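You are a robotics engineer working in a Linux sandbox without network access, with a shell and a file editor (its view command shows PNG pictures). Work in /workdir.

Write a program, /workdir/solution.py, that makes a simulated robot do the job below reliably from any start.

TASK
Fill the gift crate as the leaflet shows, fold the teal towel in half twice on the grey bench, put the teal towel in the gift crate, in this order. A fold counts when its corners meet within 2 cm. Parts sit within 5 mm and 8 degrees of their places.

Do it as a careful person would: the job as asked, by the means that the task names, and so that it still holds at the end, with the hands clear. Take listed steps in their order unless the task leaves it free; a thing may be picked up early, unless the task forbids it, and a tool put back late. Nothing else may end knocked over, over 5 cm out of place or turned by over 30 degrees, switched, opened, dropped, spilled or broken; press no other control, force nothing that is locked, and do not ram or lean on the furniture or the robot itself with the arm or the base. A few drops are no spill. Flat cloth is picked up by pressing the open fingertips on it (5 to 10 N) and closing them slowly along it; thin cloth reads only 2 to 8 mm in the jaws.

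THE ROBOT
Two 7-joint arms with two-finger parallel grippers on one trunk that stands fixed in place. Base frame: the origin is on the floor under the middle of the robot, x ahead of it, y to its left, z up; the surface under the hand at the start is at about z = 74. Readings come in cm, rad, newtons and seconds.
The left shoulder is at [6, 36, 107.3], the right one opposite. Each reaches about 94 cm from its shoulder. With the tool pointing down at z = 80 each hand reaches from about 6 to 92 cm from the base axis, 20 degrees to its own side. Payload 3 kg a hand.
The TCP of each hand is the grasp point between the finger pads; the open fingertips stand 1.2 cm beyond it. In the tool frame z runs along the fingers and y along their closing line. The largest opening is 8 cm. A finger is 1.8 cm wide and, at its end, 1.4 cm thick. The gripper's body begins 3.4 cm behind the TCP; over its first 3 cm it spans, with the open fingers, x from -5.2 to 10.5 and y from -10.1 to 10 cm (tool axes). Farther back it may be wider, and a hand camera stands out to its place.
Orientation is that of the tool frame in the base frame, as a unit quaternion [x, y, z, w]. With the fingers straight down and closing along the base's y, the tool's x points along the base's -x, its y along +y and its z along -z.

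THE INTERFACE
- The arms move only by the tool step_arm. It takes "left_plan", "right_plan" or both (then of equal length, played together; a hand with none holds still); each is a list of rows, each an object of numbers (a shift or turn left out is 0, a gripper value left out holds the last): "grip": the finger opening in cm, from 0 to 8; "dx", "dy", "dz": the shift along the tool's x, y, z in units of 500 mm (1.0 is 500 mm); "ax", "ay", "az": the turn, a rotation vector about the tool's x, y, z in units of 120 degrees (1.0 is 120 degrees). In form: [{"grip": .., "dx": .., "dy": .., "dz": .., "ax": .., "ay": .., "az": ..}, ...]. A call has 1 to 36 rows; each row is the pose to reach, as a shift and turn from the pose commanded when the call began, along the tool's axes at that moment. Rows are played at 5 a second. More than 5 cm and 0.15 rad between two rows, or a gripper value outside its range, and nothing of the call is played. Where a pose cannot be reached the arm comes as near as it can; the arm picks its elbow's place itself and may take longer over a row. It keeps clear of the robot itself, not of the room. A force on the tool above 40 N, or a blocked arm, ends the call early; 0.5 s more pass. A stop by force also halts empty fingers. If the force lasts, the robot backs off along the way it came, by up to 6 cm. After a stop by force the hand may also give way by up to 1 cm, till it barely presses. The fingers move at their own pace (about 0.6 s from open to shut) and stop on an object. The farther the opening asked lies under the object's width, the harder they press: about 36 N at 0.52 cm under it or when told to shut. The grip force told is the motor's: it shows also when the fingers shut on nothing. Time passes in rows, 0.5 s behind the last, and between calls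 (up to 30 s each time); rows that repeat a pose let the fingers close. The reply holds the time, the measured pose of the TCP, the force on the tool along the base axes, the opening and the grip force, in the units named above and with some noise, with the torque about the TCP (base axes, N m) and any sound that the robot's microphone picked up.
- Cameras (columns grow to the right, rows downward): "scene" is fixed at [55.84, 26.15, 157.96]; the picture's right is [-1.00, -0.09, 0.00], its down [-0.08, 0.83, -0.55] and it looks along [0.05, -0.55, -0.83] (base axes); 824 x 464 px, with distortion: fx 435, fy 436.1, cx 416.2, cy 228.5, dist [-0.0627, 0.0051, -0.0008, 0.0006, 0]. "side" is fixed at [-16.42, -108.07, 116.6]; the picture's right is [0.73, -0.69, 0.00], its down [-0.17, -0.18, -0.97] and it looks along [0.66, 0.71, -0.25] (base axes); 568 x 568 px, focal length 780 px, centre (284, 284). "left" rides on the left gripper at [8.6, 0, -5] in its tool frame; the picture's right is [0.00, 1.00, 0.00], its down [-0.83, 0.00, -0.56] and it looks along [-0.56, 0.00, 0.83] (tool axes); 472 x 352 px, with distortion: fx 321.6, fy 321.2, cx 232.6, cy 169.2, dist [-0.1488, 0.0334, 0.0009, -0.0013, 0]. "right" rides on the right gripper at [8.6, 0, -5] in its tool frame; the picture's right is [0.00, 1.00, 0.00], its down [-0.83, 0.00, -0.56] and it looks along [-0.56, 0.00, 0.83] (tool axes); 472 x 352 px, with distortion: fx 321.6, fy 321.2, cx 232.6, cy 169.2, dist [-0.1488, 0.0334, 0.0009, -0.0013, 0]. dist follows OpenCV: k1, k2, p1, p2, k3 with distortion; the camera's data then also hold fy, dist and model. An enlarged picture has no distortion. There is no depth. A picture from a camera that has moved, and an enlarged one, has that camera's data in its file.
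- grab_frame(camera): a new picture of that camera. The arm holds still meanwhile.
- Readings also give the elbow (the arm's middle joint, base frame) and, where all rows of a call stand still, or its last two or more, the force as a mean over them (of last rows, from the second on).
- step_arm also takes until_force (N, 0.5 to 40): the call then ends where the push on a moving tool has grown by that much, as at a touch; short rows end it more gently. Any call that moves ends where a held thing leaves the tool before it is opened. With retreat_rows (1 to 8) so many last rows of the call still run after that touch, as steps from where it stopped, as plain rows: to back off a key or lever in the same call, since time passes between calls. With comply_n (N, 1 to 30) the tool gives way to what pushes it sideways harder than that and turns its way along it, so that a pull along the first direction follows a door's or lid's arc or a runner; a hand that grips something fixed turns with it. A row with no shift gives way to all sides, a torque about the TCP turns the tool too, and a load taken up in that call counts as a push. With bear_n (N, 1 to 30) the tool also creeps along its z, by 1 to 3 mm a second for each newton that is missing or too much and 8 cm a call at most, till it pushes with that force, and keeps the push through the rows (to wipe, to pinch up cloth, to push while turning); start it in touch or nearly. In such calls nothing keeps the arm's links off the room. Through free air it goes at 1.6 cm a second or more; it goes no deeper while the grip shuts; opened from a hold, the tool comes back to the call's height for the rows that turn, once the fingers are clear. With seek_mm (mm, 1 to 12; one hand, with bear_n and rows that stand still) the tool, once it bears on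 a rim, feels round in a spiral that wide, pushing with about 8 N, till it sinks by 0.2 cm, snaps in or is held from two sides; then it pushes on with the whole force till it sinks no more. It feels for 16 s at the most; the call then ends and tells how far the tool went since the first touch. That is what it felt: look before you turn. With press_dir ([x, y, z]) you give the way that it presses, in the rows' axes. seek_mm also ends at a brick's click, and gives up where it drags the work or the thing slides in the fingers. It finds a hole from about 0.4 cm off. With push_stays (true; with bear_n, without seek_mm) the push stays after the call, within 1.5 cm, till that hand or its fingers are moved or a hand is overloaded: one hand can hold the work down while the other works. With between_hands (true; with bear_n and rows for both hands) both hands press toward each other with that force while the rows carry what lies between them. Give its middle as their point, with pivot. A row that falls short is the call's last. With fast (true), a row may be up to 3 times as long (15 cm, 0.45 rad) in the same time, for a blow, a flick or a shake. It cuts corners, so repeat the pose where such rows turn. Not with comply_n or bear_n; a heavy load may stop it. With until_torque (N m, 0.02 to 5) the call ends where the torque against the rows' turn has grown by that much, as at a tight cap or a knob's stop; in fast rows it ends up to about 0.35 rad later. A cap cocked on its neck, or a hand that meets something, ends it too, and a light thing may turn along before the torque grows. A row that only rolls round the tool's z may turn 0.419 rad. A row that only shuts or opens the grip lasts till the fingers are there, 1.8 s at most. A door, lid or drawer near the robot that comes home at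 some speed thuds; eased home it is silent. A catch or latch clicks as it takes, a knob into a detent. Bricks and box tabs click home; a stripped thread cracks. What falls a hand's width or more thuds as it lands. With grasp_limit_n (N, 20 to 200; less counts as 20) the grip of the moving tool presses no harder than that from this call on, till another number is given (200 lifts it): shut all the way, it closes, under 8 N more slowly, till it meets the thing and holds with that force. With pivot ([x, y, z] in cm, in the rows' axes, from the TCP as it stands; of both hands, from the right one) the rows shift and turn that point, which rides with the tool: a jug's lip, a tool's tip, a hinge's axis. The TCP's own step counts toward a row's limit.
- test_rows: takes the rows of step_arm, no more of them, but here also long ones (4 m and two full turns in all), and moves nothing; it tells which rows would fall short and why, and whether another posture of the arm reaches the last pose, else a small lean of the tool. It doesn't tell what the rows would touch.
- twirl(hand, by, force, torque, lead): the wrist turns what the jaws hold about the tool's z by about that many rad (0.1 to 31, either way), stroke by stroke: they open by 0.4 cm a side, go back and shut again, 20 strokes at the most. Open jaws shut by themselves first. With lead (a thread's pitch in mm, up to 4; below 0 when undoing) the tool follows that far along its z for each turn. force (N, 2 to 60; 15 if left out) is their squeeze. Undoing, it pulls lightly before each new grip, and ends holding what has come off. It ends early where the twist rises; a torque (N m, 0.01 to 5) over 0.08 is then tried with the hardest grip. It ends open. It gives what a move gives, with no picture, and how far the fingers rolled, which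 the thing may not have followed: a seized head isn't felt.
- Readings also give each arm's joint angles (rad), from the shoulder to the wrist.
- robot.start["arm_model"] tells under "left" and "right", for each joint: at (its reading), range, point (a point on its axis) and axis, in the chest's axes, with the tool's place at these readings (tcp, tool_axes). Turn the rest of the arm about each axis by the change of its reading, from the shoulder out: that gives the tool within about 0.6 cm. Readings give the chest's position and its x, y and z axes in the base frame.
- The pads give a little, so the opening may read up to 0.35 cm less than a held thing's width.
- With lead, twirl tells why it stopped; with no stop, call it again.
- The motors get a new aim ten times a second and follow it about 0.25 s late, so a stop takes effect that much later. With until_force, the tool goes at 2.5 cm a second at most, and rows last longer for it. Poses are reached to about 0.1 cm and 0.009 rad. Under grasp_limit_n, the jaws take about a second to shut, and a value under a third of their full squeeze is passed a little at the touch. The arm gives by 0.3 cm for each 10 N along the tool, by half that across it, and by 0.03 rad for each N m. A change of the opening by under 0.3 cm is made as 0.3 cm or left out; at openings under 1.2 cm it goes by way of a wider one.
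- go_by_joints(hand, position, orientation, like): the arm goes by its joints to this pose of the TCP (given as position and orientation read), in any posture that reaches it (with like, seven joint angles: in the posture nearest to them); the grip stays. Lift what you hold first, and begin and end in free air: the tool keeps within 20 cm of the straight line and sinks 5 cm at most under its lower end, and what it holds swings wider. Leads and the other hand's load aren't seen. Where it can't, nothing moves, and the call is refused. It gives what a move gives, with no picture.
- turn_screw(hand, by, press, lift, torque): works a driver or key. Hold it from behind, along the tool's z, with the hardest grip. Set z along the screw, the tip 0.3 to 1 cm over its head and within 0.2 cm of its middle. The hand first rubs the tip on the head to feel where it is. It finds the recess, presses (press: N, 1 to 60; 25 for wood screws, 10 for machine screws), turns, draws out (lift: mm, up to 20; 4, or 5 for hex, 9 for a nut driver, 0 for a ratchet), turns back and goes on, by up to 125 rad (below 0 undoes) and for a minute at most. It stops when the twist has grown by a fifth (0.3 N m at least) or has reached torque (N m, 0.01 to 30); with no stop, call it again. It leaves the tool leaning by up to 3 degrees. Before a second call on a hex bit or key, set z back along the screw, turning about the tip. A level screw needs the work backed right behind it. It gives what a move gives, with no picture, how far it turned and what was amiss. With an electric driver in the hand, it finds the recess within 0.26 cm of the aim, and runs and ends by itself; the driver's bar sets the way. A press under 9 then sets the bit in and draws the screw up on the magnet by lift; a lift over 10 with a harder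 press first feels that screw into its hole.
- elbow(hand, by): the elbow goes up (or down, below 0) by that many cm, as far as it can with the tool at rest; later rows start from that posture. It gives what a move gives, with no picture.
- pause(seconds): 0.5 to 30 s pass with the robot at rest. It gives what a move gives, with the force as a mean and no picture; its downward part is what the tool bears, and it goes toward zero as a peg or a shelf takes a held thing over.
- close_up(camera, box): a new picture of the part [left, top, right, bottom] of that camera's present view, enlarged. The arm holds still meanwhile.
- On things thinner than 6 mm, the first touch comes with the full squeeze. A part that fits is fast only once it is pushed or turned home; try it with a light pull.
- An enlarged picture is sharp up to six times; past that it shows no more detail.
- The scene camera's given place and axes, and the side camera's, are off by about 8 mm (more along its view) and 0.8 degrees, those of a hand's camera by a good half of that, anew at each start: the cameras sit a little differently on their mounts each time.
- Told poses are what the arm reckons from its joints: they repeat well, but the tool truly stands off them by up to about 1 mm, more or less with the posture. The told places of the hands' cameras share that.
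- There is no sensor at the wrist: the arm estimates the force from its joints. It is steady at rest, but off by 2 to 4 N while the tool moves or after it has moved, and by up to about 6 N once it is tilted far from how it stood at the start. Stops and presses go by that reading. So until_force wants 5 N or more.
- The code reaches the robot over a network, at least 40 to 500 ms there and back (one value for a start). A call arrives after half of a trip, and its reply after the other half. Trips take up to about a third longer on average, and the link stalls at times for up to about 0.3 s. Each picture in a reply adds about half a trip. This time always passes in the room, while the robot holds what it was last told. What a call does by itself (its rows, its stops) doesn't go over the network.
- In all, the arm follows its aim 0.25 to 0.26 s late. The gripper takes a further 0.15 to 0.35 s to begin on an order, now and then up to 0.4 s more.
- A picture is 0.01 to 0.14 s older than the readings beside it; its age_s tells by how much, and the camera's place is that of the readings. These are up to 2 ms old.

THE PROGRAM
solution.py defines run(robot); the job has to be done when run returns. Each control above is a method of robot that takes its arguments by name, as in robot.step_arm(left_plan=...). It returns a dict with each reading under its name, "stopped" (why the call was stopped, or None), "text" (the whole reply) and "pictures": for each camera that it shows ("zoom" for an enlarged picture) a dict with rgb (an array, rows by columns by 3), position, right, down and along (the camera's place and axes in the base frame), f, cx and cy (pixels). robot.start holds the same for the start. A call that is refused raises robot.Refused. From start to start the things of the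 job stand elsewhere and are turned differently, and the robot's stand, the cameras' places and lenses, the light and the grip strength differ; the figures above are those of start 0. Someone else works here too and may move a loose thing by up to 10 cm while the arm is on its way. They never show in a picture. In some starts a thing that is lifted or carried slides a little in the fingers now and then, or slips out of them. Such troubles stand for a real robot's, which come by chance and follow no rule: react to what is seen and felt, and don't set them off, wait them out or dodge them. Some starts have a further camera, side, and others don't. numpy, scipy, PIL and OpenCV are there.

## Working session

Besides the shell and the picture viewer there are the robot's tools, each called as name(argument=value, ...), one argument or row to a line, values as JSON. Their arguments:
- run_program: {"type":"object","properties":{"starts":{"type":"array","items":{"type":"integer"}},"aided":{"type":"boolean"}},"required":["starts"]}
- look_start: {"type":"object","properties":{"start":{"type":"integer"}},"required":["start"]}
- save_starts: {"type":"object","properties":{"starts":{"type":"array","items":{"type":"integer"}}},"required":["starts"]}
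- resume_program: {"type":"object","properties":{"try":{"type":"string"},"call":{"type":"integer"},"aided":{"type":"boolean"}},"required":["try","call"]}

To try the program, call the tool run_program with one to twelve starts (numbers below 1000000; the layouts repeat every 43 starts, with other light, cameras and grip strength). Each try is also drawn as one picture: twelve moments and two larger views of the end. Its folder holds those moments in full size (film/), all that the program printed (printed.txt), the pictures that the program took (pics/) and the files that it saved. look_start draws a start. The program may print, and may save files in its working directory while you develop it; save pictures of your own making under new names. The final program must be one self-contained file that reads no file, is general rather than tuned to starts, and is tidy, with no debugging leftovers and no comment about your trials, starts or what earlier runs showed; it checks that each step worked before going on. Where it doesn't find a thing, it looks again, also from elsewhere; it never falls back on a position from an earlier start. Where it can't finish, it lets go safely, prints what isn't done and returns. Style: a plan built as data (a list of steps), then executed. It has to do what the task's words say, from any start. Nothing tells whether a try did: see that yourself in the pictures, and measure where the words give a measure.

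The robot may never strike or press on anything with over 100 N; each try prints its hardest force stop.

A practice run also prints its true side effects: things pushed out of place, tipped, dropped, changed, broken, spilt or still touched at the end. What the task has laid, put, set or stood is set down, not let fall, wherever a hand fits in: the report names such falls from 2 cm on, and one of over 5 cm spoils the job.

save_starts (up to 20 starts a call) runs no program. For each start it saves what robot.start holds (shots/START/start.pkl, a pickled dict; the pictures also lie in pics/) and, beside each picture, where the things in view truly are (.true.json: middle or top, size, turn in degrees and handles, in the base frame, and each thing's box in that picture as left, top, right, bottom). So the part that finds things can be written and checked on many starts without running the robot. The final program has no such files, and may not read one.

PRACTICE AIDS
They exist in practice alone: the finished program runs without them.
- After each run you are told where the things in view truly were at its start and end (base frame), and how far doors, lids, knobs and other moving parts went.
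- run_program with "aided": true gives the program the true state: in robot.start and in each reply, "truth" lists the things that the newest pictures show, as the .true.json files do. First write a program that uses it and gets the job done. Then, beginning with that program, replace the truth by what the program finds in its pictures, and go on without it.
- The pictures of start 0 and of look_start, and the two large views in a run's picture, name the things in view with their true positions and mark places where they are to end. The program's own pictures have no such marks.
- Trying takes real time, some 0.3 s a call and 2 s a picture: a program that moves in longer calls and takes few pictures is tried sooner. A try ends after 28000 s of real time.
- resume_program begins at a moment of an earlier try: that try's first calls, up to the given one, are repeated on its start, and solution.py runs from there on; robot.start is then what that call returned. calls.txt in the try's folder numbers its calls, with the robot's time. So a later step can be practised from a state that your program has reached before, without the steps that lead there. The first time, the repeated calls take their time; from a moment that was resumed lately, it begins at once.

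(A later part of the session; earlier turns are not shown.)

run_program(
  starts=[51,81,73,63,68,72,44,45,55,56,59,62],
  aided=true,
)

```text
start 51: the program ran to its end; ended at 930 s after 482 calls; force stops 2, the hardest at 40 N; side effects: none; picture: runs/071_start51/film.png
truly, at the start (base frame, cm): gift crate middle [73.6, -18.8, 76.5], turned -92.0 degrees; small shampoo bottle middle [77.9, -42.7, 78.8], turned -90.0 degrees; small body wash bottle middle [83.6, -39.5, 78.8], turned -90.0 degrees; small lotion bottle middle [77.9, -36.3, 78.8], turned -90.0 degrees; hand cream jar middle [61.2, -36.8, 76.6], turned -90.0 degrees; guest soap carton middle [72.2, -39.5, 77.5], turned -90.0 degrees; lip balm middle [59.3, -48.2, 77.3], turned 131.0 degrees; scent roller middle [67.0, -35.3, 78.4], turned -90.0 degrees; nail brush carton middle [67.0, -42.0, 77.0], turned -90.0 degrees; gift card middle [88.9, -39.5, 78.9], turned -90.0 degrees; teal towel middle [72.9, 10.3, 76.2], its own corners [[68.0, 4.9, 76.0], [70.1, 13.2, 74.2], [64.9, 10.4, 74.3], [85.8, 5.0, 74.3]], 23% lying open; grey bench top [93.5, -33.5, 74.0], turned -90.0 degrees; gift crate top [67.1, -18.6, 74.6], turned -92.0 degrees; toiletries holder middle [74.1, -39.5, 75.7], turned -90.0 degrees
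truly, at the end (base frame, cm): gift crate middle [73.6, -18.8, 76.5], turned -92.0 degrees; small shampoo bottle middle [77.9, -42.7, 78.8], turned -90.0 degrees; small body wash bottle middle [83.6, -39.5, 78.8], turned -90.0 degrees; small lotion bottle middle [77.9, -36.3, 78.8], turned -90.0 degrees; hand cream jar middle [61.2, -36.8, 76.6], turned -90.0 degrees; guest soap carton middle [72.2, -39.5, 77.5], turned -90.0 degrees; lip balm middle [59.3, -48.2, 77.3], turned 131.0 degrees; scent roller middle [67.0, -35.3, 78.4], turned -90.0 degrees; nail brush carton middle [67.0, -42.0, 77.0], turned -90.0 degrees; gift card middle [88.9, -39.5, 78.9], turned -90.0 degrees; teal towel middle [66.9, -17.3, 75.9], its own corners [[59.9, -10.9, 74.9], [59.6, -10.6, 75.6], [59.1, -10.4, 76.3], [59.8, -11.0, 76.9]], 25% lying open; grey bench top [93.5, -33.5, 74.0], turned -90.0 degrees; gift crate top [67.1, -18.6, 74.6], turned -92.0 degrees

start 81: the program ran to its end; ended at 521 s after 286 calls; force stops 0; side effects: none; picture: runs/071_start81/film.png
truly, at the start (base frame, cm): gift crate middle [67.9, -19.2, 76.5], turned -92.0 degrees; small shampoo bottle middle [72.6, -45.2, 78.8], turned -95.0 degrees; small body wash bottle middle [78.6, -42.5, 78.8], turned -95.0 degrees; small lotion bottle middle [73.2, -38.8, 78.8], turned -95.0 degrees; hand cream jar middle [56.5, -37.9, 76.6], turned -95.0 degrees; guest soap carton middle [67.2, -41.5, 77.5], turned -95.0 degrees; lip balm middle [51.7, -44.4, 77.3], turned 168.0 degrees; scent roller middle [62.4, -36.9, 78.4], turned -95.0 degrees; nail brush carton middle [61.8, -43.6, 77.0], turned -95.0 degrees; gift card middle [83.8, -42.9, 78.9], turned -95.0 degrees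; teal towel middle [68.7, 14.7, 76.1], its own corners [[63.5, 9.2, 75.7], [65.3, 17.4, 74.2], [60.5, 15.9, 74.7], [82.8, 10.1, 74.5]], 23% lying open; grey bench top [88.5, -33.5, 74.0], turned -90.0 degrees; gift crate top [61.4, -19.0, 74.6], turned -92.0 degrees; toiletries holder middle [69.1, -41.7, 75.7], turned -95.0 degrees
truly, at the end (base frame, cm): gift crate middle [67.9, -19.2, 76.5], turned -92.0 degrees; small shampoo bottle middle [72.6, -45.2, 78.8], turned -95.0 degrees; small body wash bottle middle [78.6, -42.5, 78.8], turned -95.0 degrees; small lotion bottle middle [73.2, -38.8, 78.8], turned -95.0 degrees; hand cream jar middle [56.5, -37.9, 76.6], turned -95.0 degrees; guest soap carton middle [67.2, -41.5, 77.5], turned -95.0 degrees; lip balm middle [51.7, -44.4, 77.3], turned 168.0 degrees; scent roller middle [62.4, -36.9, 78.4], turned -95.0 degrees; nail brush carton middle [61.8, -43.6, 77.0], turned -95.0 degrees; gift card middle [83.8, -42.9, 78.9], turned -95.0 degrees; teal towel middle [61.5, -19.3, 76.0], its own corners [[70.2, -13.3, 76.0], [68.9, -12.5, 75.6], [67.9, -12.8, 74.9], [69.5, -13.1, 76.7]], 26% lying open; grey bench top [88.5, -33.5, 74.0], turned -90.0 degrees; gift crate top [61.4, -19.0, 74.6], turned -92.0 degrees

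start 73: the program ran to its end; ended at 458 s after 257 calls; force stops 2, the hardest at 40 N; side effects: none; picture: runs/071_start73/film.png
truly, at the start (base frame, cm): gift crate middle [68.5, -19.8, 76.5], turned -92.0 degrees; small shampoo bottle middle [72.9, -42.7, 78.8], turned -90.0 degrees; small body wash bottle middle [78.6, -39.5, 78.8], turned -90.0 degrees; small lotion bottle middle [72.9, -36.3, 78.8], turned -90.0 degrees; hand cream jar middle [56.2, -36.8, 76.6], turned -90.0 degrees; guest soap carton middle [67.2, -39.5, 77.5], turned -90.0 degrees; lip balm middle [51.9, -47.3, 77.3], turned -25.0 degrees; scent roller middle [62.0, -35.3, 78.4], turned -90.0 degrees; nail brush carton middle [62.0, -42.0, 77.0], turned -90.0 degrees; gift card middle [83.9, -39.5, 78.9], turned -90.0 degrees; teal towel middle [74.1, 11.4, 76.1], its own corners [[67.9, 6.8, 75.9], [72.1, 14.6, 74.2], [67.1, 14.2, 74.7], [85.5, 2.4, 74.5]], 23% lying open; grey bench top [88.5, -33.5, 74.0], turned -90.0 degrees; gift crate top [62.1, -19.5, 74.6], turned -92.0 degrees; toiletries holder middle [69.1, -39.5, 75.7], turned -90.0 degrees
truly, at the end (base frame, cm): gift crate middle [68.5, -19.8, 76.5], turned -92.0 degrees; small shampoo bottle middle [72.9, -42.7, 78.8], turned -90.0 degrees; small body wash bottle middle [78.6, -39.5, 78.8], turned -90.0 degrees; small lotion bottle middle [72.9, -36.3, 78.8], turned -90.0 degrees; hand cream jar middle [56.2, -36.8, 76.6], turned -90.0 degrees; guest soap carton middle [67.2, -39.5, 77.5], turned -90.0 degrees; lip balm middle [51.9, -47.3, 77.3], turned -25.0 degrees; scent roller middle [62.0, -35.3, 78.4], turned -90.0 degrees; nail brush carton middle [62.0, -42.0, 77.0],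 turned -90.0 degrees; gift card middle [83.9, -39.5, 78.9], turned -90.0 degrees; teal towel middle [62.2, -19.5, 75.9], its own corners [[69.5, -12.9, 75.4], [68.8, -13.3, 74.9], [70.7, -14.0, 76.9], [70.2, -12.9, 75.7]], 27% lying open; grey bench top [88.5, -33.5, 74.0], turned -90.0 degrees; gift crate top [62.1, -19.5, 74.6], turned -92.0 degrees

start 63: the program ran to its end; ended at 1115 s after 576 calls; force stops 0; side effects: none; picture: runs/071_start63/film.png
truly, at the start (base frame, cm): gift crate middle [72.8, -18.7, 76.5], turned -92.0 degrees; small shampoo bottle middle [77.9, -42.7, 78.8], turned -90.0 degrees; small body wash bottle middle [83.6, -39.5, 78.8], turned -90.0 degrees; small lotion bottle middle [77.9, -36.3, 78.8], turned -90.0 degrees; hand cream jar middle [61.2, -36.8, 76.6], turned -90.0 degrees; guest soap carton middle [72.2, -39.5, 77.5], turned -90.0 degrees; lip balm middle [71.2, -46.5, 77.3], turned -149.0 degrees; scent roller middle [67.0, -35.3, 78.4], turned -90.0 degrees; nail brush carton middle [67.0, -42.0, 77.0], turned -90.0 degrees; gift card middle [88.9, -39.5, 78.9], turned -90.0 degrees; teal towel middle [71.9, 14.0, 76.2], its own corners [[65.6, 9.8, 75.9], [69.4, 17.3, 74.2], [63.4, 16.4, 74.3], [83.8, 6.0, 74.4]], 24% lying open; grey bench top [93.5, -33.5, 74.0], turned -90.0 degrees; gift crate top [66.3, -18.5, 74.6], turned -92.0 degrees; toiletries holder middle [74.1, -39.5, 75.7], turned -90.0 degrees
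truly, at the end (base frame, cm): gift crate middle [72.8, -18.7, 76.5], turned -92.0 degrees; small shampoo bottle middle [77.9, -42.7, 78.8], turned -90.0 degrees; small body wash bottle middle [83.6, -39.5, 78.8], turned -90.0 degrees; small lotion bottle middle [77.9, -36.3, 78.8], turned -90.0 degrees; hand cream jar middle [61.2, -36.8, 76.6], turned -90.0 degrees; guest soap carton middle [72.2, -39.5, 77.5], turned -90.0 degrees; lip balm middle [71.2, -46.5, 77.3], turned -149.0 degrees; scent roller middle [67.0, -35.3, 78.4], turned -90.0 degrees; nail brush carton middle [67.0, -42.0, 77.0], turned -90.0 degrees; gift card middle [88.9, -39.5, 78.9], turned -90.0 degrees; teal towel middle [65.8, -17.3, 75.9], its own corners [[57.8, -11.2, 76.6], [58.7, -10.7, 75.4], [58.7, -10.6, 74.9], [58.3, -11.1, 77.1]], 26% lying open; gift crate top [66.3, -18.5, 74.6], turned -92.0 degrees

start 68: the program ran to its end; ended at 637 s after 301 calls; force stops 4, the hardest at 40 N; side effects: none; picture: runs/071_start68/film.png
truly, at the start (base frame, cm): gift crate middle [68.8, -14.3, 76.5], turned -92.0 degrees; small shampoo bottle middle [72.9, -37.7, 78.8], turned -90.0 degrees; small body wash bottle middle [78.6, -34.5, 78.8], turned -90.0 degrees; small lotion bottle middle [72.9, -31.3, 78.8], turned -90.0 degrees; hand cream jar middle [56.2, -31.8, 76.6], turned -90.0 degrees; guest soap carton middle [67.2, -34.5, 77.5], turned -90.0 degrees; lip balm middle [55.8, -42.9, 77.3], turned -123.0 degrees; scent roller middle [62.0, -30.3, 78.4], turned -90.0 degrees; nail brush carton middle [62.0, -37.0, 77.0], turned -90.0 degrees; gift card middle [83.9, -34.5, 78.9], turned -90.0 degrees; teal towel middle [65.9, 15.5, 76.1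], its own corners [[59.7, 12.2, 75.9], [63.7, 19.2, 74.2], [58.6, 16.9, 74.3], [76.6, 5.6, 74.4]], 24% lying open; grey bench top [88.5, -28.5, 74.0], turned -90.0 degrees; gift crate top [62.3, -14.0, 74.6], turned -92.0 degrees; toiletries holder middle [69.0, -34.5, 75.7], turned -90.0 degrees
truly, at the end (base frame, cm): gift crate middle [68.8, -14.3, 76.5], turned -92.0 degrees; small shampoo bottle middle [72.9, -37.7, 78.8], turned -90.0 degrees; small body wash bottle middle [78.6, -34.5, 78.8], turned -90.0 degrees; small lotion bottle middle [72.9, -31.3, 78.8], turned -90.0 degrees; hand cream jar middle [56.2, -31.8, 76.6], turned -90.0 degrees; guest soap carton middle [67.2, -34.5, 77.5], turned -90.0 degrees; lip balm middle [55.8, -42.9, 77.3], turned -123.0 degrees; scent roller middle [62.0, -30.3, 78.4], turned -90.0 degrees; nail brush carton middle [62.0, -37.0, 77.0], turned -90.0 degrees; gift card middle [83.9, -34.5, 78.9], turned -90.0 degrees; teal towel middle [62.3, -13.4, 75.9], its own corners [[55.0, -5.7, 76.0], [56.1, -6.6, 76.8], [55.6, -6.7, 74.9], [55.1, -6.1, 75.4]], 26% lying open; gift crate top [62.3, -14.0, 74.6], turned -92.0 degrees

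start 72: the program ran to its end; ended at 934 s after 505 calls; force stops 0; side effects: none; picture: runs/071_start72/film.png
truly, at the start (base frame, cm): gift crate middle [44.3, 5.5, 76.5], turned -90.0 degrees; small shampoo bottle middle [47.9, -17.7, 78.8], turned -90.0 degrees; small body wash bottle middle [60.7, -21.9, 78.4], turned -25.0 degrees; small lotion bottle middle [47.9, -11.3, 78.8], turned -90.0 degrees; hand cream jar middle [31.2, -11.8, 76.6], turned -90.0 degrees; guest soap carton middle [42.2, -14.5, 77.5], turned -90.0 degrees; lip balm middle [29.0, -23.3, 77.3], turned 68.0 degrees; scent roller middle [37.0, -10.3, 78.4], turned -90.0 degrees; nail brush carton middle [37.0, -17.0, 77.0], turned -90.0 degrees; gift card middle [58.9, -14.5, 78.9], turned -90.0 degrees; teal towel middle [51.7, 40.7, 76.3], its own corners [[44.7, 37.9, 76.4], [49.4, 45.0, 74.3], [44.3, 42.6, 74.3], [61.0, 31.8, 74.3]], 23% lying open; grey bench top [63.5, -8.5, 74.0], turned -90.0 degrees; gift crate top [37.8, 5.5, 74.6], turned -90.0 degrees; toiletries holder middle [44.0, -14.5, 75.7], turned -90.0 degrees; gift set leaflet middle [79.3, -9.6, 87.3], turned -94.0 degrees
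truly, at the end (base frame, cm): gift crate middle [44.3, 5.5, 76.5], turned -90.0 degrees; small shampoo bottle middle [47.9, -17.7, 78.8], turned -90.0 degrees; small body wash bottle middle [60.7, -21.9, 78.4], turned -25.0 degrees; small lotion bottle middle [47.9, -11.3, 78.8], turned -90.0 degrees; hand cream jar middle [31.2, -11.8, 76.6], turned -90.0 degrees; guest soap carton middle [42.2, -14.5, 77.5], turned -90.0 degrees; lip balm middle [29.0, -23.3, 77.3], turned 68.0 degrees; scent roller middle [37.0, -10.3, 78.4], turned -90.0 degrees; nail brush carton middle [37.0, -17.0, 77.0], turned -90.0 degrees; gift card middle [58.9, -14.5, 78.9], turned -90.0 degrees; teal towel middle [37.5, 5.6, 75.9], its own corners [[29.9, 11.0, 75.5], [29.4, 12.6, 75.8], [29.8, 11.9, 76.5], [30.4, 11.5, 75.0]], 26% lying open; grey bench top [63.5, -8.5, 74.0], turned -90.0 degrees; gift crate top [37.8, 5.5, 74.6], turned -90.0 degrees; yellow t-shirt middle [45.8, -80.6, 77.2], its own corners (two of the hem, then the upper outer ends) [[37.9, -81.0, 74.1], [45.1, -80.2, 74.1], [50.8, -90.4, 74.1], [40.4, -72.9, 74.1]], the middle of its top edge [54.2, -82.8, 74.5], 20% lying open

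start 44: the program ran to its end; ended at 393 s after 201 calls; force stops 0; side effects: none; picture: runs/071_start44/film.png
truly, at the start (base frame, cm): gift crate middle [62.8, -23.6, 76.5], turned -91.0 degrees; small shampoo bottle middle [67.9, -50.3, 78.8], turned -92.0 degrees; small body wash bottle middle [73.7, -47.4, 78.8], turned -92.0 degrees; small lotion bottle middle [68.1, -43.9, 78.8], turned -92.0 degrees; hand cream jar middle [51.4, -43.8, 76.6], turned -92.0 degrees; guest soap carton middle [62.3, -46.9, 77.5], turned -92.0 degrees; lip balm middle [46.3, -38.5, 77.3], turned -130.0 degrees; scent roller middle [57.3, -42.5, 78.4], turned -92.0 degrees; nail brush carton middle [57.0, -49.2, 77.0], turned -92.0 degrees; gift card middle [79.0, -47.6, 78.9], turned -92.0 degrees; teal towel middle [62.0, 3.0, 76.3], its own corners [[55.3, 0.0, 76.5], [60.5, 7.3, 74.3], [55.0, 5.0, 74.3], [72.1, -6.2, 74.3]], 24% lying open; grey bench top [83.5, -38.5, 74.0], turned -90.0 degrees; gift crate top [56.3, -23.5, 74.6], turned -91.0 degrees; toiletries holder middle [64.2, -47.0, 75.7], turned -92.0 degrees
truly, at the end (base frame, cm): gift crate middle [62.8, -23.6, 76.5], turned -91.0 degrees; small shampoo bottle middle [67.9, -50.3, 78.8], turned -92.0 degrees; small body wash bottle middle [73.7, -47.4, 78.8], turned -92.0 degrees; small lotion bottle middle [68.1, -43.9, 78.8], turned -92.0 degrees; hand cream jar middle [51.4, -43.8, 76.6], turned -92.0 degrees; guest soap carton middle [62.3, -46.9, 77.5], turned -92.0 degrees; lip balm middle [46.3, -38.5, 77.3], turned -130.0 degrees; scent roller middle [57.3, -42.5, 78.4], turned -92.0 degrees; nail brush carton middle [57.0, -49.2, 77.0], turned -92.0 degrees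; gift card middle [79.0, -47.6, 78.9], turned -92.0 degrees; teal towel middle [56.9, -23.2, 76.0], its own corners [[64.7, -17.0, 75.4], [64.0, -17.6, 74.9], [64.0, -17.0, 77.3], [65.7, -16.8, 76.3]], 27% lying open; grey bench top [83.5, -38.5, 74.0], turned -90.0 degrees; gift crate top [56.3, -23.5, 74.6], turned -91.0 degrees; toiletries holder middle [64.2, -47.0, 75.7], turned -92.0 degrees

start 45: the program ran to its end; ended at 346 s after 204 calls; force stops 0; side effects: none; picture: runs/071_start45/film.png
truly, at the start (base frame, cm): gift crate middle [58.1, -19.9, 76.5], turned -91.0 degrees; small shampoo bottle middle [62.9, -42.7, 78.8], turned -90.0 degrees; small body wash bottle middle [68.6, -39.5, 78.8], turned -90.0 degrees; small lotion bottle middle [62.9, -36.3, 78.8], turned -90.0 degrees; hand cream jar middle [46.2, -36.8, 76.6], turned -90.0 degrees; guest soap carton middle [57.2, -39.5, 77.5], turned -90.0 degrees; lip balm middle [41.8, -46.5, 77.3], turned 54.0 degrees; scent roller middle [52.0, -35.3, 78.4], turned -90.0 degrees; nail brush carton middle [52.0, -42.0, 77.0], turned -90.0 degrees; gift card middle [73.9, -39.5, 78.9], turned -90.0 degrees; teal towel middle [61.8, 7.8, 76.2], its own corners [[57.5, 2.0, 75.7], [58.7, 10.1, 74.2], [54.0, 7.7, 74.3], [75.6, 3.9, 74.4]], 24% lying open; grey bench top [78.5, -33.5, 74.0], turned -90.0 degrees; gift crate top [51.6, -19.7, 74.6], turned -91.0 degrees; toiletries holder middle [59.1, -39.5, 75.7], turned -90.0 degrees
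truly, at the end (base frame, cm): gift crate middle [58.1, -19.9, 76.5], turned -91.0 degrees; small shampoo bottle middle [62.9, -42.7, 78.8], turned -90.0 degrees; small body wash bottle middle [68.6, -39.5, 78.8], turned -90.0 degrees; small lotion bottle middle [62.9, -36.3, 78.8], turned -90.0 degrees; hand cream jar middle [46.2, -36.8, 76.6], turned -90.0 degrees; guest soap carton middle [57.2, -39.5, 77.5], turned -90.0 degrees; lip balm middle [41.8, -46.5, 77.3], turned 54.0 degrees; scent roller middle [52.0, -35.3, 78.4], turned -90.0 degrees; nail brush carton middle [52.0, -42.0, 77.0], turned -90.0 degrees; gift card middle [73.9, -39.5, 78.9], turned -90.0 degrees; teal towel middle [52.0, -19.6, 76.0], its own corners [[59.3, -13.1, 75.4], [59.5, -14.0, 74.9], [58.3, -12.4, 77.2], [59.0, -11.7, 76.3]], 26% lying open; grey bench top [78.5, -33.5, 74.0], turned -90.0 degrees; gift crate top [51.6, -19.7, 74.6], turned -91.0 degrees; toiletries holder middle [59.1, -39.5, 75.7], turned -90.0 degrees

start 55: the program ran to its end; ended at 462 s after 242 calls; force stops 0; side effects: none; picture: runs/071_start55/film.png
truly, at the start (base frame, cm): gift crate middle [63.7, -20.2, 76.5], turned -90.0 degrees; small shampoo bottle middle [67.9, -42.7, 78.8], turned -90.0 degrees; small body wash bottle middle [73.6, -39.5, 78.8], turned -90.0 degrees; small lotion bottle middle [67.9, -36.3, 78.8], turned -90.0 degrees; hand cream jar middle [51.2, -36.8, 76.6], turned -90.0 degrees; guest soap carton middle [62.2, -39.5, 77.5], turned -90.0 degrees; lip balm middle [51.2, -43.5, 77.7], turned -90.0 degrees; scent roller middle [57.0, -35.3, 78.4], turned -90.0 degrees; nail brush carton middle [60.1, -48.0, 76.6], turned -179.0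 degrees; gift card middle [78.9, -39.5, 78.9], turned -90.0 degrees; teal towel middle [66.7, 14.3, 76.0], its own corners [[60.5, 11.6, 75.8], [65.3, 17.2, 74.2], [58.8, 16.8, 74.3], [76.3, 4.0, 74.4]], 24% lying open; grey bench top [83.5, -33.5, 74.0], turned -90.0 degrees; gift crate top [57.2, -20.1, 74.6], turned -90.0 degrees; toiletries holder middle [64.1, -39.5, 75.7], turned -90.0 degrees; gift set leaflet middle [96.6, -26.9, 87.3], turned -93.0 degrees
truly, at the end (base frame, cm): gift crate middle [63.7, -20.2, 76.5], turned -90.0 degrees; small shampoo bottle middle [67.9, -42.7, 78.8], turned -90.0 degrees; small body wash bottle middle [73.6, -39.5, 78.8], turned -90.0 degrees; small lotion bottle middle [67.9, -36.3, 78.8], turned -90.0 degrees; hand cream jar middle [51.2, -36.8, 76.6], turned -90.0 degrees; guest soap carton middle [62.2, -39.5, 77.5], turned -90.0 degrees; lip balm middle [51.2, -43.5, 77.7], turned -90.0 degrees; scent roller middle [57.0, -35.3, 78.4], turned -90.0 degrees; nail brush carton middle [60.1, -48.0, 76.6], turned -179.0 degrees; gift card middle [78.9, -39.5, 78.9], turned -90.0 degrees; teal towel middle [57.8, -19.1, 75.9], its own corners [[65.1, -13.1, 76.8], [65.5, -12.2, 76.0], [65.6, -12.0, 75.4], [64.6, -12.6, 74.9]], 26% lying open; gift crate top [57.2, -20.1, 74.6], turned -90.0 degrees

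start 56: the program ran to its end; ended at 414 s after 208 calls; force stops 0; side effects: none; picture: runs/071_start56/film.png
truly, at the start (base frame, cm): gift crate middle [60.9, -19.9, 76.5], turned -92.0 degrees; small shampoo bottle middle [62.9, -42.7, 78.8], turned -90.0 degrees; small body wash bottle middle [68.6, -39.5, 78.8], turned -90.0 degrees; small lotion bottle middle [62.9, -36.3, 78.8], turned -90.0 degrees; hand cream jar middle [39.9, -38.1, 76.2], turned -118.0 degrees; guest soap carton middle [57.2, -39.5, 77.5], turned -90.0 degrees; lip balm middle [57.0, -47.3, 77.3], turned -139.0 degrees; scent roller middle [52.0, -35.3, 78.4], turned -90.0 degrees; nail brush carton middle [51.0, -47.5, 76.6], turned 180.0 degrees; gift card middle [73.9, -39.5, 78.9], turned -90.0 degrees; teal towel middle [57.2, 15.2, 76.2], its own corners [[51.2, 10.9, 76.0], [55.3, 18.2, 74.2], [49.8, 18.2, 75.2], [69.5, 7.6, 74.3]], 23% lying open; grey bench top [78.5, -33.5, 74.0], turned -90.0 degrees; gift crate top [54.4, -19.7, 74.6], turned -92.0 degrees; toiletries holder middle [59.1, -39.5, 75.7], turned -90.0 degrees
truly, at the end (base frame, cm): gift crate middle [60.9, -19.9, 76.5], turned -92.0 degrees; small shampoo bottle middle [62.9, -42.7, 78.8], turned -90.0 degrees; small body wash bottle middle [68.6, -39.5, 78.8], turned -90.0 degrees; small lotion bottle middle [62.9, -36.3, 78.8], turned -90.0 degrees; hand cream jar middle [39.9, -38.1, 76.2], turned -118.0 degrees; guest soap carton middle [57.2, -39.5, 77.5], turned -90.0 degrees; lip balm middle [57.0, -47.3, 77.3], turned -139.0 degrees; scent roller middle [52.0, -35.3, 78.4], turned -90.0 degrees; nail brush carton middle [51.0, -47.5, 76.6], turned 180.0 degrees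; gift card middle [73.9, -39.5, 78.9], turned -90.0 degrees; teal towel middle [54.9, -19.4, 76.0], its own corners [[62.9, -14.7, 75.4], [62.0, -13.3, 75.0], [63.6, -14.4, 76.5], [63.4, -13.1, 75.7]], 26% lying open; grey bench top [78.5, -33.5, 74.0], turned -90.0 degrees; gift crate top [54.4, -19.7, 74.6], turned -92.0 degrees; toiletries holder middle [59.1, -39.5, 75.7], turned -90.0 degrees

start 59: the program ran to its end; ended at 475 s after 268 calls; force stops 2, the hardest at 40 N; side effects: none; picture: runs/071_start59/film.png
truly, at the start (base frame, cm): gift crate middle [65.9, -20.1, 76.5], turned -87.0 degrees; small shampoo bottle middle [67.9, -42.7, 78.8], turned -90.0 degrees; small body wash bottle middle [73.6, -39.5, 78.8], turned -90.0 degrees; small lotion bottle middle [67.9, -36.3, 78.8], turned -90.0 degrees; hand cream jar middle [51.2, -36.8, 76.6], turned -90.0 degrees; guest soap carton middle [62.2, -39.5, 77.5], turned -90.0 degrees; lip balm middle [56.8, -48.4, 77.3], turned -16.0 degrees; scent roller middle [57.0, -35.3, 78.4], turned -90.0 degrees; nail brush carton middle [48.4, -48.3, 76.6], turned -130.0 degrees; gift card middle [78.9, -39.5, 78.9], turned -90.0 degrees; teal towel middle [62.7, 11.0, 76.1], its own corners [[57.3, 5.9, 75.5], [59.5, 13.7, 74.2], [56.2, 8.7, 74.3], [77.0, 6.5, 74.4]], 23% lying open; grey bench top [83.5, -33.5, 74.0], turned -90.0 degrees; gift crate top [59.4, -20.4, 74.6], turned -87.0 degrees; toiletries holder middle [64.0, -39.5, 75.7], turned -90.0 degrees
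truly, at the end (base frame, cm): gift crate middle [65.9, -20.1, 76.5], turned -87.0 degrees; small shampoo bottle middle [67.9, -42.7, 78.8], turned -90.0 degrees; small body wash bottle middle [73.6, -39.5, 78.8], turned -90.0 degrees; small lotion bottle middle [67.9, -36.3, 78.8], turned -90.0 degrees; hand cream jar middle [51.2, -36.8, 76.6], turned -90.0 degrees; guest soap carton middle [62.2, -39.5, 77.5], turned -90.0 degrees; lip balm middle [56.8, -48.4, 77.3], turned -16.0 degrees; scent roller middle [57.0, -35.3, 78.4], turned -90.0 degrees; nail brush carton middle [48.4, -48.3, 76.6], turned -130.0 degrees; gift card middle [78.9, -39.5, 78.9], turned -90.0 degrees; teal towel middle [60.1, -19.5, 75.9], its own corners [[66.9, -12.2, 75.5], [66.4, -12.6, 74.9], [67.8, -13.4, 77.0], [67.8, -12.3, 76.0]], 26% lying open; gift crate top [59.4, -20.4, 74.6], turned -87.0 degrees

start 62: the program ran to its end; ended at 412 s after 227 calls; force stops 0; side effects: none; picture: runs/071_start62/film.png
truly, at the start (base frame, cm): gift crate middle [59.3, -14.5, 76.5], turned -90.0 degrees; small shampoo bottle middle [62.9, -37.7, 78.8], turned -90.0 degrees; small body wash bottle middle [68.6, -34.5, 78.8], turned -90.0 degrees; small lotion bottle middle [62.9, -31.3, 78.8], turned -90.0 degrees; hand cream jar middle [46.2, -31.8, 76.6], turned -90.0 degrees; guest soap carton middle [57.2, -34.5, 77.5], turned -90.0 degrees; lip balm middle [46.2, -38.5, 77.7], turned -90.0 degrees; scent roller middle [52.0, -30.3, 78.4], turned -90.0 degrees; nail brush carton middle [52.0, -37.0, 77.0], turned -90.0 degrees; gift card middle [73.9, -34.5, 78.9], turned -90.0 degrees; teal towel middle [61.1, 20.4, 76.3], its own corners [[54.8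, 17.4, 75.5], [59.4, 23.6, 74.2], [54.7, 24.6, 76.1], [72.5, 12.5, 74.3]], 22% lying open; grey bench top [78.5, -28.5, 74.0], turned -90.0 degrees; gift crate top [52.8, -14.5, 74.6], turned -90.0 degrees
truly, at the end (base frame, cm): gift crate middle [59.3, -14.5, 76.5], turned -90.0 degrees; small shampoo bottle middle [62.9, -37.7, 78.8], turned -90.0 degrees; small body wash bottle middle [68.6, -34.5, 78.8], turned -90.0 degrees; small lotion bottle middle [62.9, -31.3, 78.8], turned -90.0 degrees; hand cream jar middle [46.2, -31.8, 76.6], turned -90.0 degrees; guest soap carton middle [57.2, -34.5, 77.5], turned -90.0 degrees; lip balm middle [46.2, -38.5, 77.7], turned -90.0 degrees; scent roller middle [52.0, -30.3, 78.4], turned -90.0 degrees; nail brush carton middle [52.0, -37.0, 77.0], turned -90.0 degrees; gift card middle [73.9, -34.5, 78.9], turned -90.0 degrees; teal towel middle [53.1, -14.0, 75.9], its own corners [[60.3, -8.1, 75.5], [60.1, -7.5, 74.9], [62.5, -9.8, 76.1], [61.0, -7.2, 75.9]], 28% lying open; grey bench top [78.5, -28.5, 74.0], turned -90.0 degrees; gift crate top [52.8, -14.5, 74.6], turned -90.0 degrees
```

```bash
cd /workdir && python rec.py 12c 071 2>&1 | tail -60; python st.py 071 2>&1 | tail -30
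```

```text
071_44  F1 0.4 0.7 2.1 1.6 F2 h2.4 a 0.7 1.4 1.1 l 0.4 1.1 -1.3 z 2.6 CR h1.9 a 0.7 1.0 0.6 l 0.6 1.6 -0.1
071_45  F1 -0.1 0.7 1.8 1.0 F2 h2.3 a 0.8 2.1 1.7 l -0.1 0.2 -1.4 z 2.6 CR h2.4 a 0.9 2.3 1.6 l -0.2 -0.5 -1.2
071_51  F1 0.0 0.1 0.1 0.6 F2 h1.1 a -0.0 0.2 -0.4 l 0.2 1.0 0.1 z 2.3 CR h0.9 a 0.3 0.6 -0.1 l 0.3 0.8 0.1
071_55  F1 1.1 0.9 0.6 1.3 F2 h1.4 a 0.9 1.0 -0.3 l 1.1 0.9 0.6 z 2.1 CR h1.2 a 0.7 0.5 -0.5 l 1.0 0.9 0.5
071_56  F1 0.3 0.4 0.3 0.5 F2 h1.7 a 0.3 1.7 0.6 l 0.3 0.3 0.0 z 2.2 CR h1.9 a -1.2 0.5 -0.8 l 1.1 1.3 1.8
071_59  F1 0.5 0.7 0.6 1.3 F2 h1.7 a 0.7 0.8 0.1 l 0.6 1.5 1.1 z 2.3 CR h1.6 a 0.4 0.4 -0.7 l 0.5 1.4 1.4
071_62  F1 -0.4 -0.0 0.0 0.7 F2 h1.4 a -0.1 1.3 0.0 l -0.3 -0.1 0.2 z 2.1 CR h3.3 a -0.6 0.4 -2.0 l 0.3 0.8 2.7
071_63  F1 0.2 0.2 0.3 1.3 F2 h1.1 a 0.4 0.3 -0.1 l 0.0 1.0 0.9 z 2.4 CR h1.1 a -0.1 -0.5 -0.5 l 0.0 1.0 0.5
071_68  F1 0.4 0.4 1.2 1.0 F2 h1.4 a 0.4 0.4 -0.3 l 0.8 1.1 -0.1 z 2.2 CR h1.4 a 0.6 1.0 0.1 l 0.5 0.6 -0.5
071_72  F1 0.4 -0.0 0.4 0.5 F2 h1.7 a 0.3 1.6 1.0 l 0.2 0.4 -0.0 z 2.0 CR h1.7 a -0.5 1.2 0.5 l 0.5 0.9 0.6
071_73  F1 0.6 0.2 0.1 0.9 F2 h1.5 a 0.2 0.8 -0.0 l 0.8 1.2 1.1 z 2.4 CR h2.0 a 0.5 0.6 -0.5 l 0.7 1.3 2.0
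071_81  F1 0.7 0.3 1.3 1.4 F2 h1.8 a 0.6 0.5 0.7 l 1.1 1.7 0.6 z 2.4 CR h2.4 a 0.4 -0.2 -0.1 l 1.0 2.3 1.6
071_44 far ['-3', '88'] l -1 -12 6 -90  |  left 1.07 76.29 0 6 9 | da -0.0 -0.3 -0.5 dl 0.2 0.4 1.2 h 2.4 1.9
071_45 far ['-1', '90'] l -1 -6 0 -91  |  left 0.99 76.26 0 0 10 | da 0.1 0.2 -0.1 dl -0.1 -0.7 0.2 h 2.3 2.4
071_51 far ['-0', '-89'] r -1 0 0 -92  |  right 0.88 76.14 0 0 -40 | da 0.3 0.4 0.3 dl 0.1 -0.3 -0.0 h 1.1 0.9
071_55 far ['6', '96'] l -1 -12 0 -90  |  left 1.35 76.11 0 0 13 | da -0.2 -0.6 -0.2 dl -0.1 -0.0 -0.0 h 1.4 1.2
071_56 far ['-0', '89'] l -1 -6 0 -91  |  left 1.38 75.98 0 0 10 | da -1.5 -1.2 -1.4 dl 0.8 1.1 1.7 h 1.7 1.9
071_59 far ['3', '91'] l -1 -12 6 -86  |  left 1.03 76.16 0 6 8 | da -0.3 -0.4 -0.8 dl -0.1 -0.1 0.3 h 1.7 1.6
071_62 far ['-4', '84'] l -1 -6 0 -90  |  left 1.1 76.15 0 0 2 | da -0.5 -0.9 -2.0 dl 0.6 1.0 2.5 h 1.4 3.3
071_63 far ['5', '-84'] r -1 0 0 -92  |  right 0.93 76.16 0 0 -41 | da -0.5 -0.8 -0.4 dl -0.0 -0.1 -0.5 h 1.1 1.1
071_68 far ['1', '-88'] l -1 -6 0 -92  |  left 1.02 76.05 0 0 14 | da 0.2 0.6 0.4 dl -0.3 -0.5 -0.4 h 1.4 1.4
071_72 far ['-5', '-94'] l -1 -6 0 -90  |  left 1.21 76.07 0 0 10 | da -0.8 -0.4 -0.6 dl 0.4 0.5 0.6 h 1.7 1.7
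071_73 far ['-1', '88'] l -1 -18 6 -92  |  left 1.2 76.02 0 6 5 | da 0.2 -0.2 -0.4 dl -0.1 0.1 0.9 h 1.5 2.0
071_81 far ['-3', '88'] l -1 -12 6 -92  |  left 1.1 76.17 0 6 7 | da -0.2 -0.8 -0.9 dl -0.1 0.7 1.1 h 1.8 2.4
F2 0.4 0.4 1.0 0.9 0.4 0.1 sd 0.3 0.4 0.6 0.5 0.6 0.8
CR 0.2 0.5 0.6 1.0 -0.2 0.8 sd 0.6 0.4 0.7 0.6 0.8 1.1
0 1.95/6 1.93/5 1.95/4 2.06/6
-0.25 1.84/4 1.81/4 1.84/4 1.96/6
-0.5 1.79/3 1.76/3 1.80/3 1.89/5
-0.75 1.78/3 1.77/3 1.81/3 1.89/5
```

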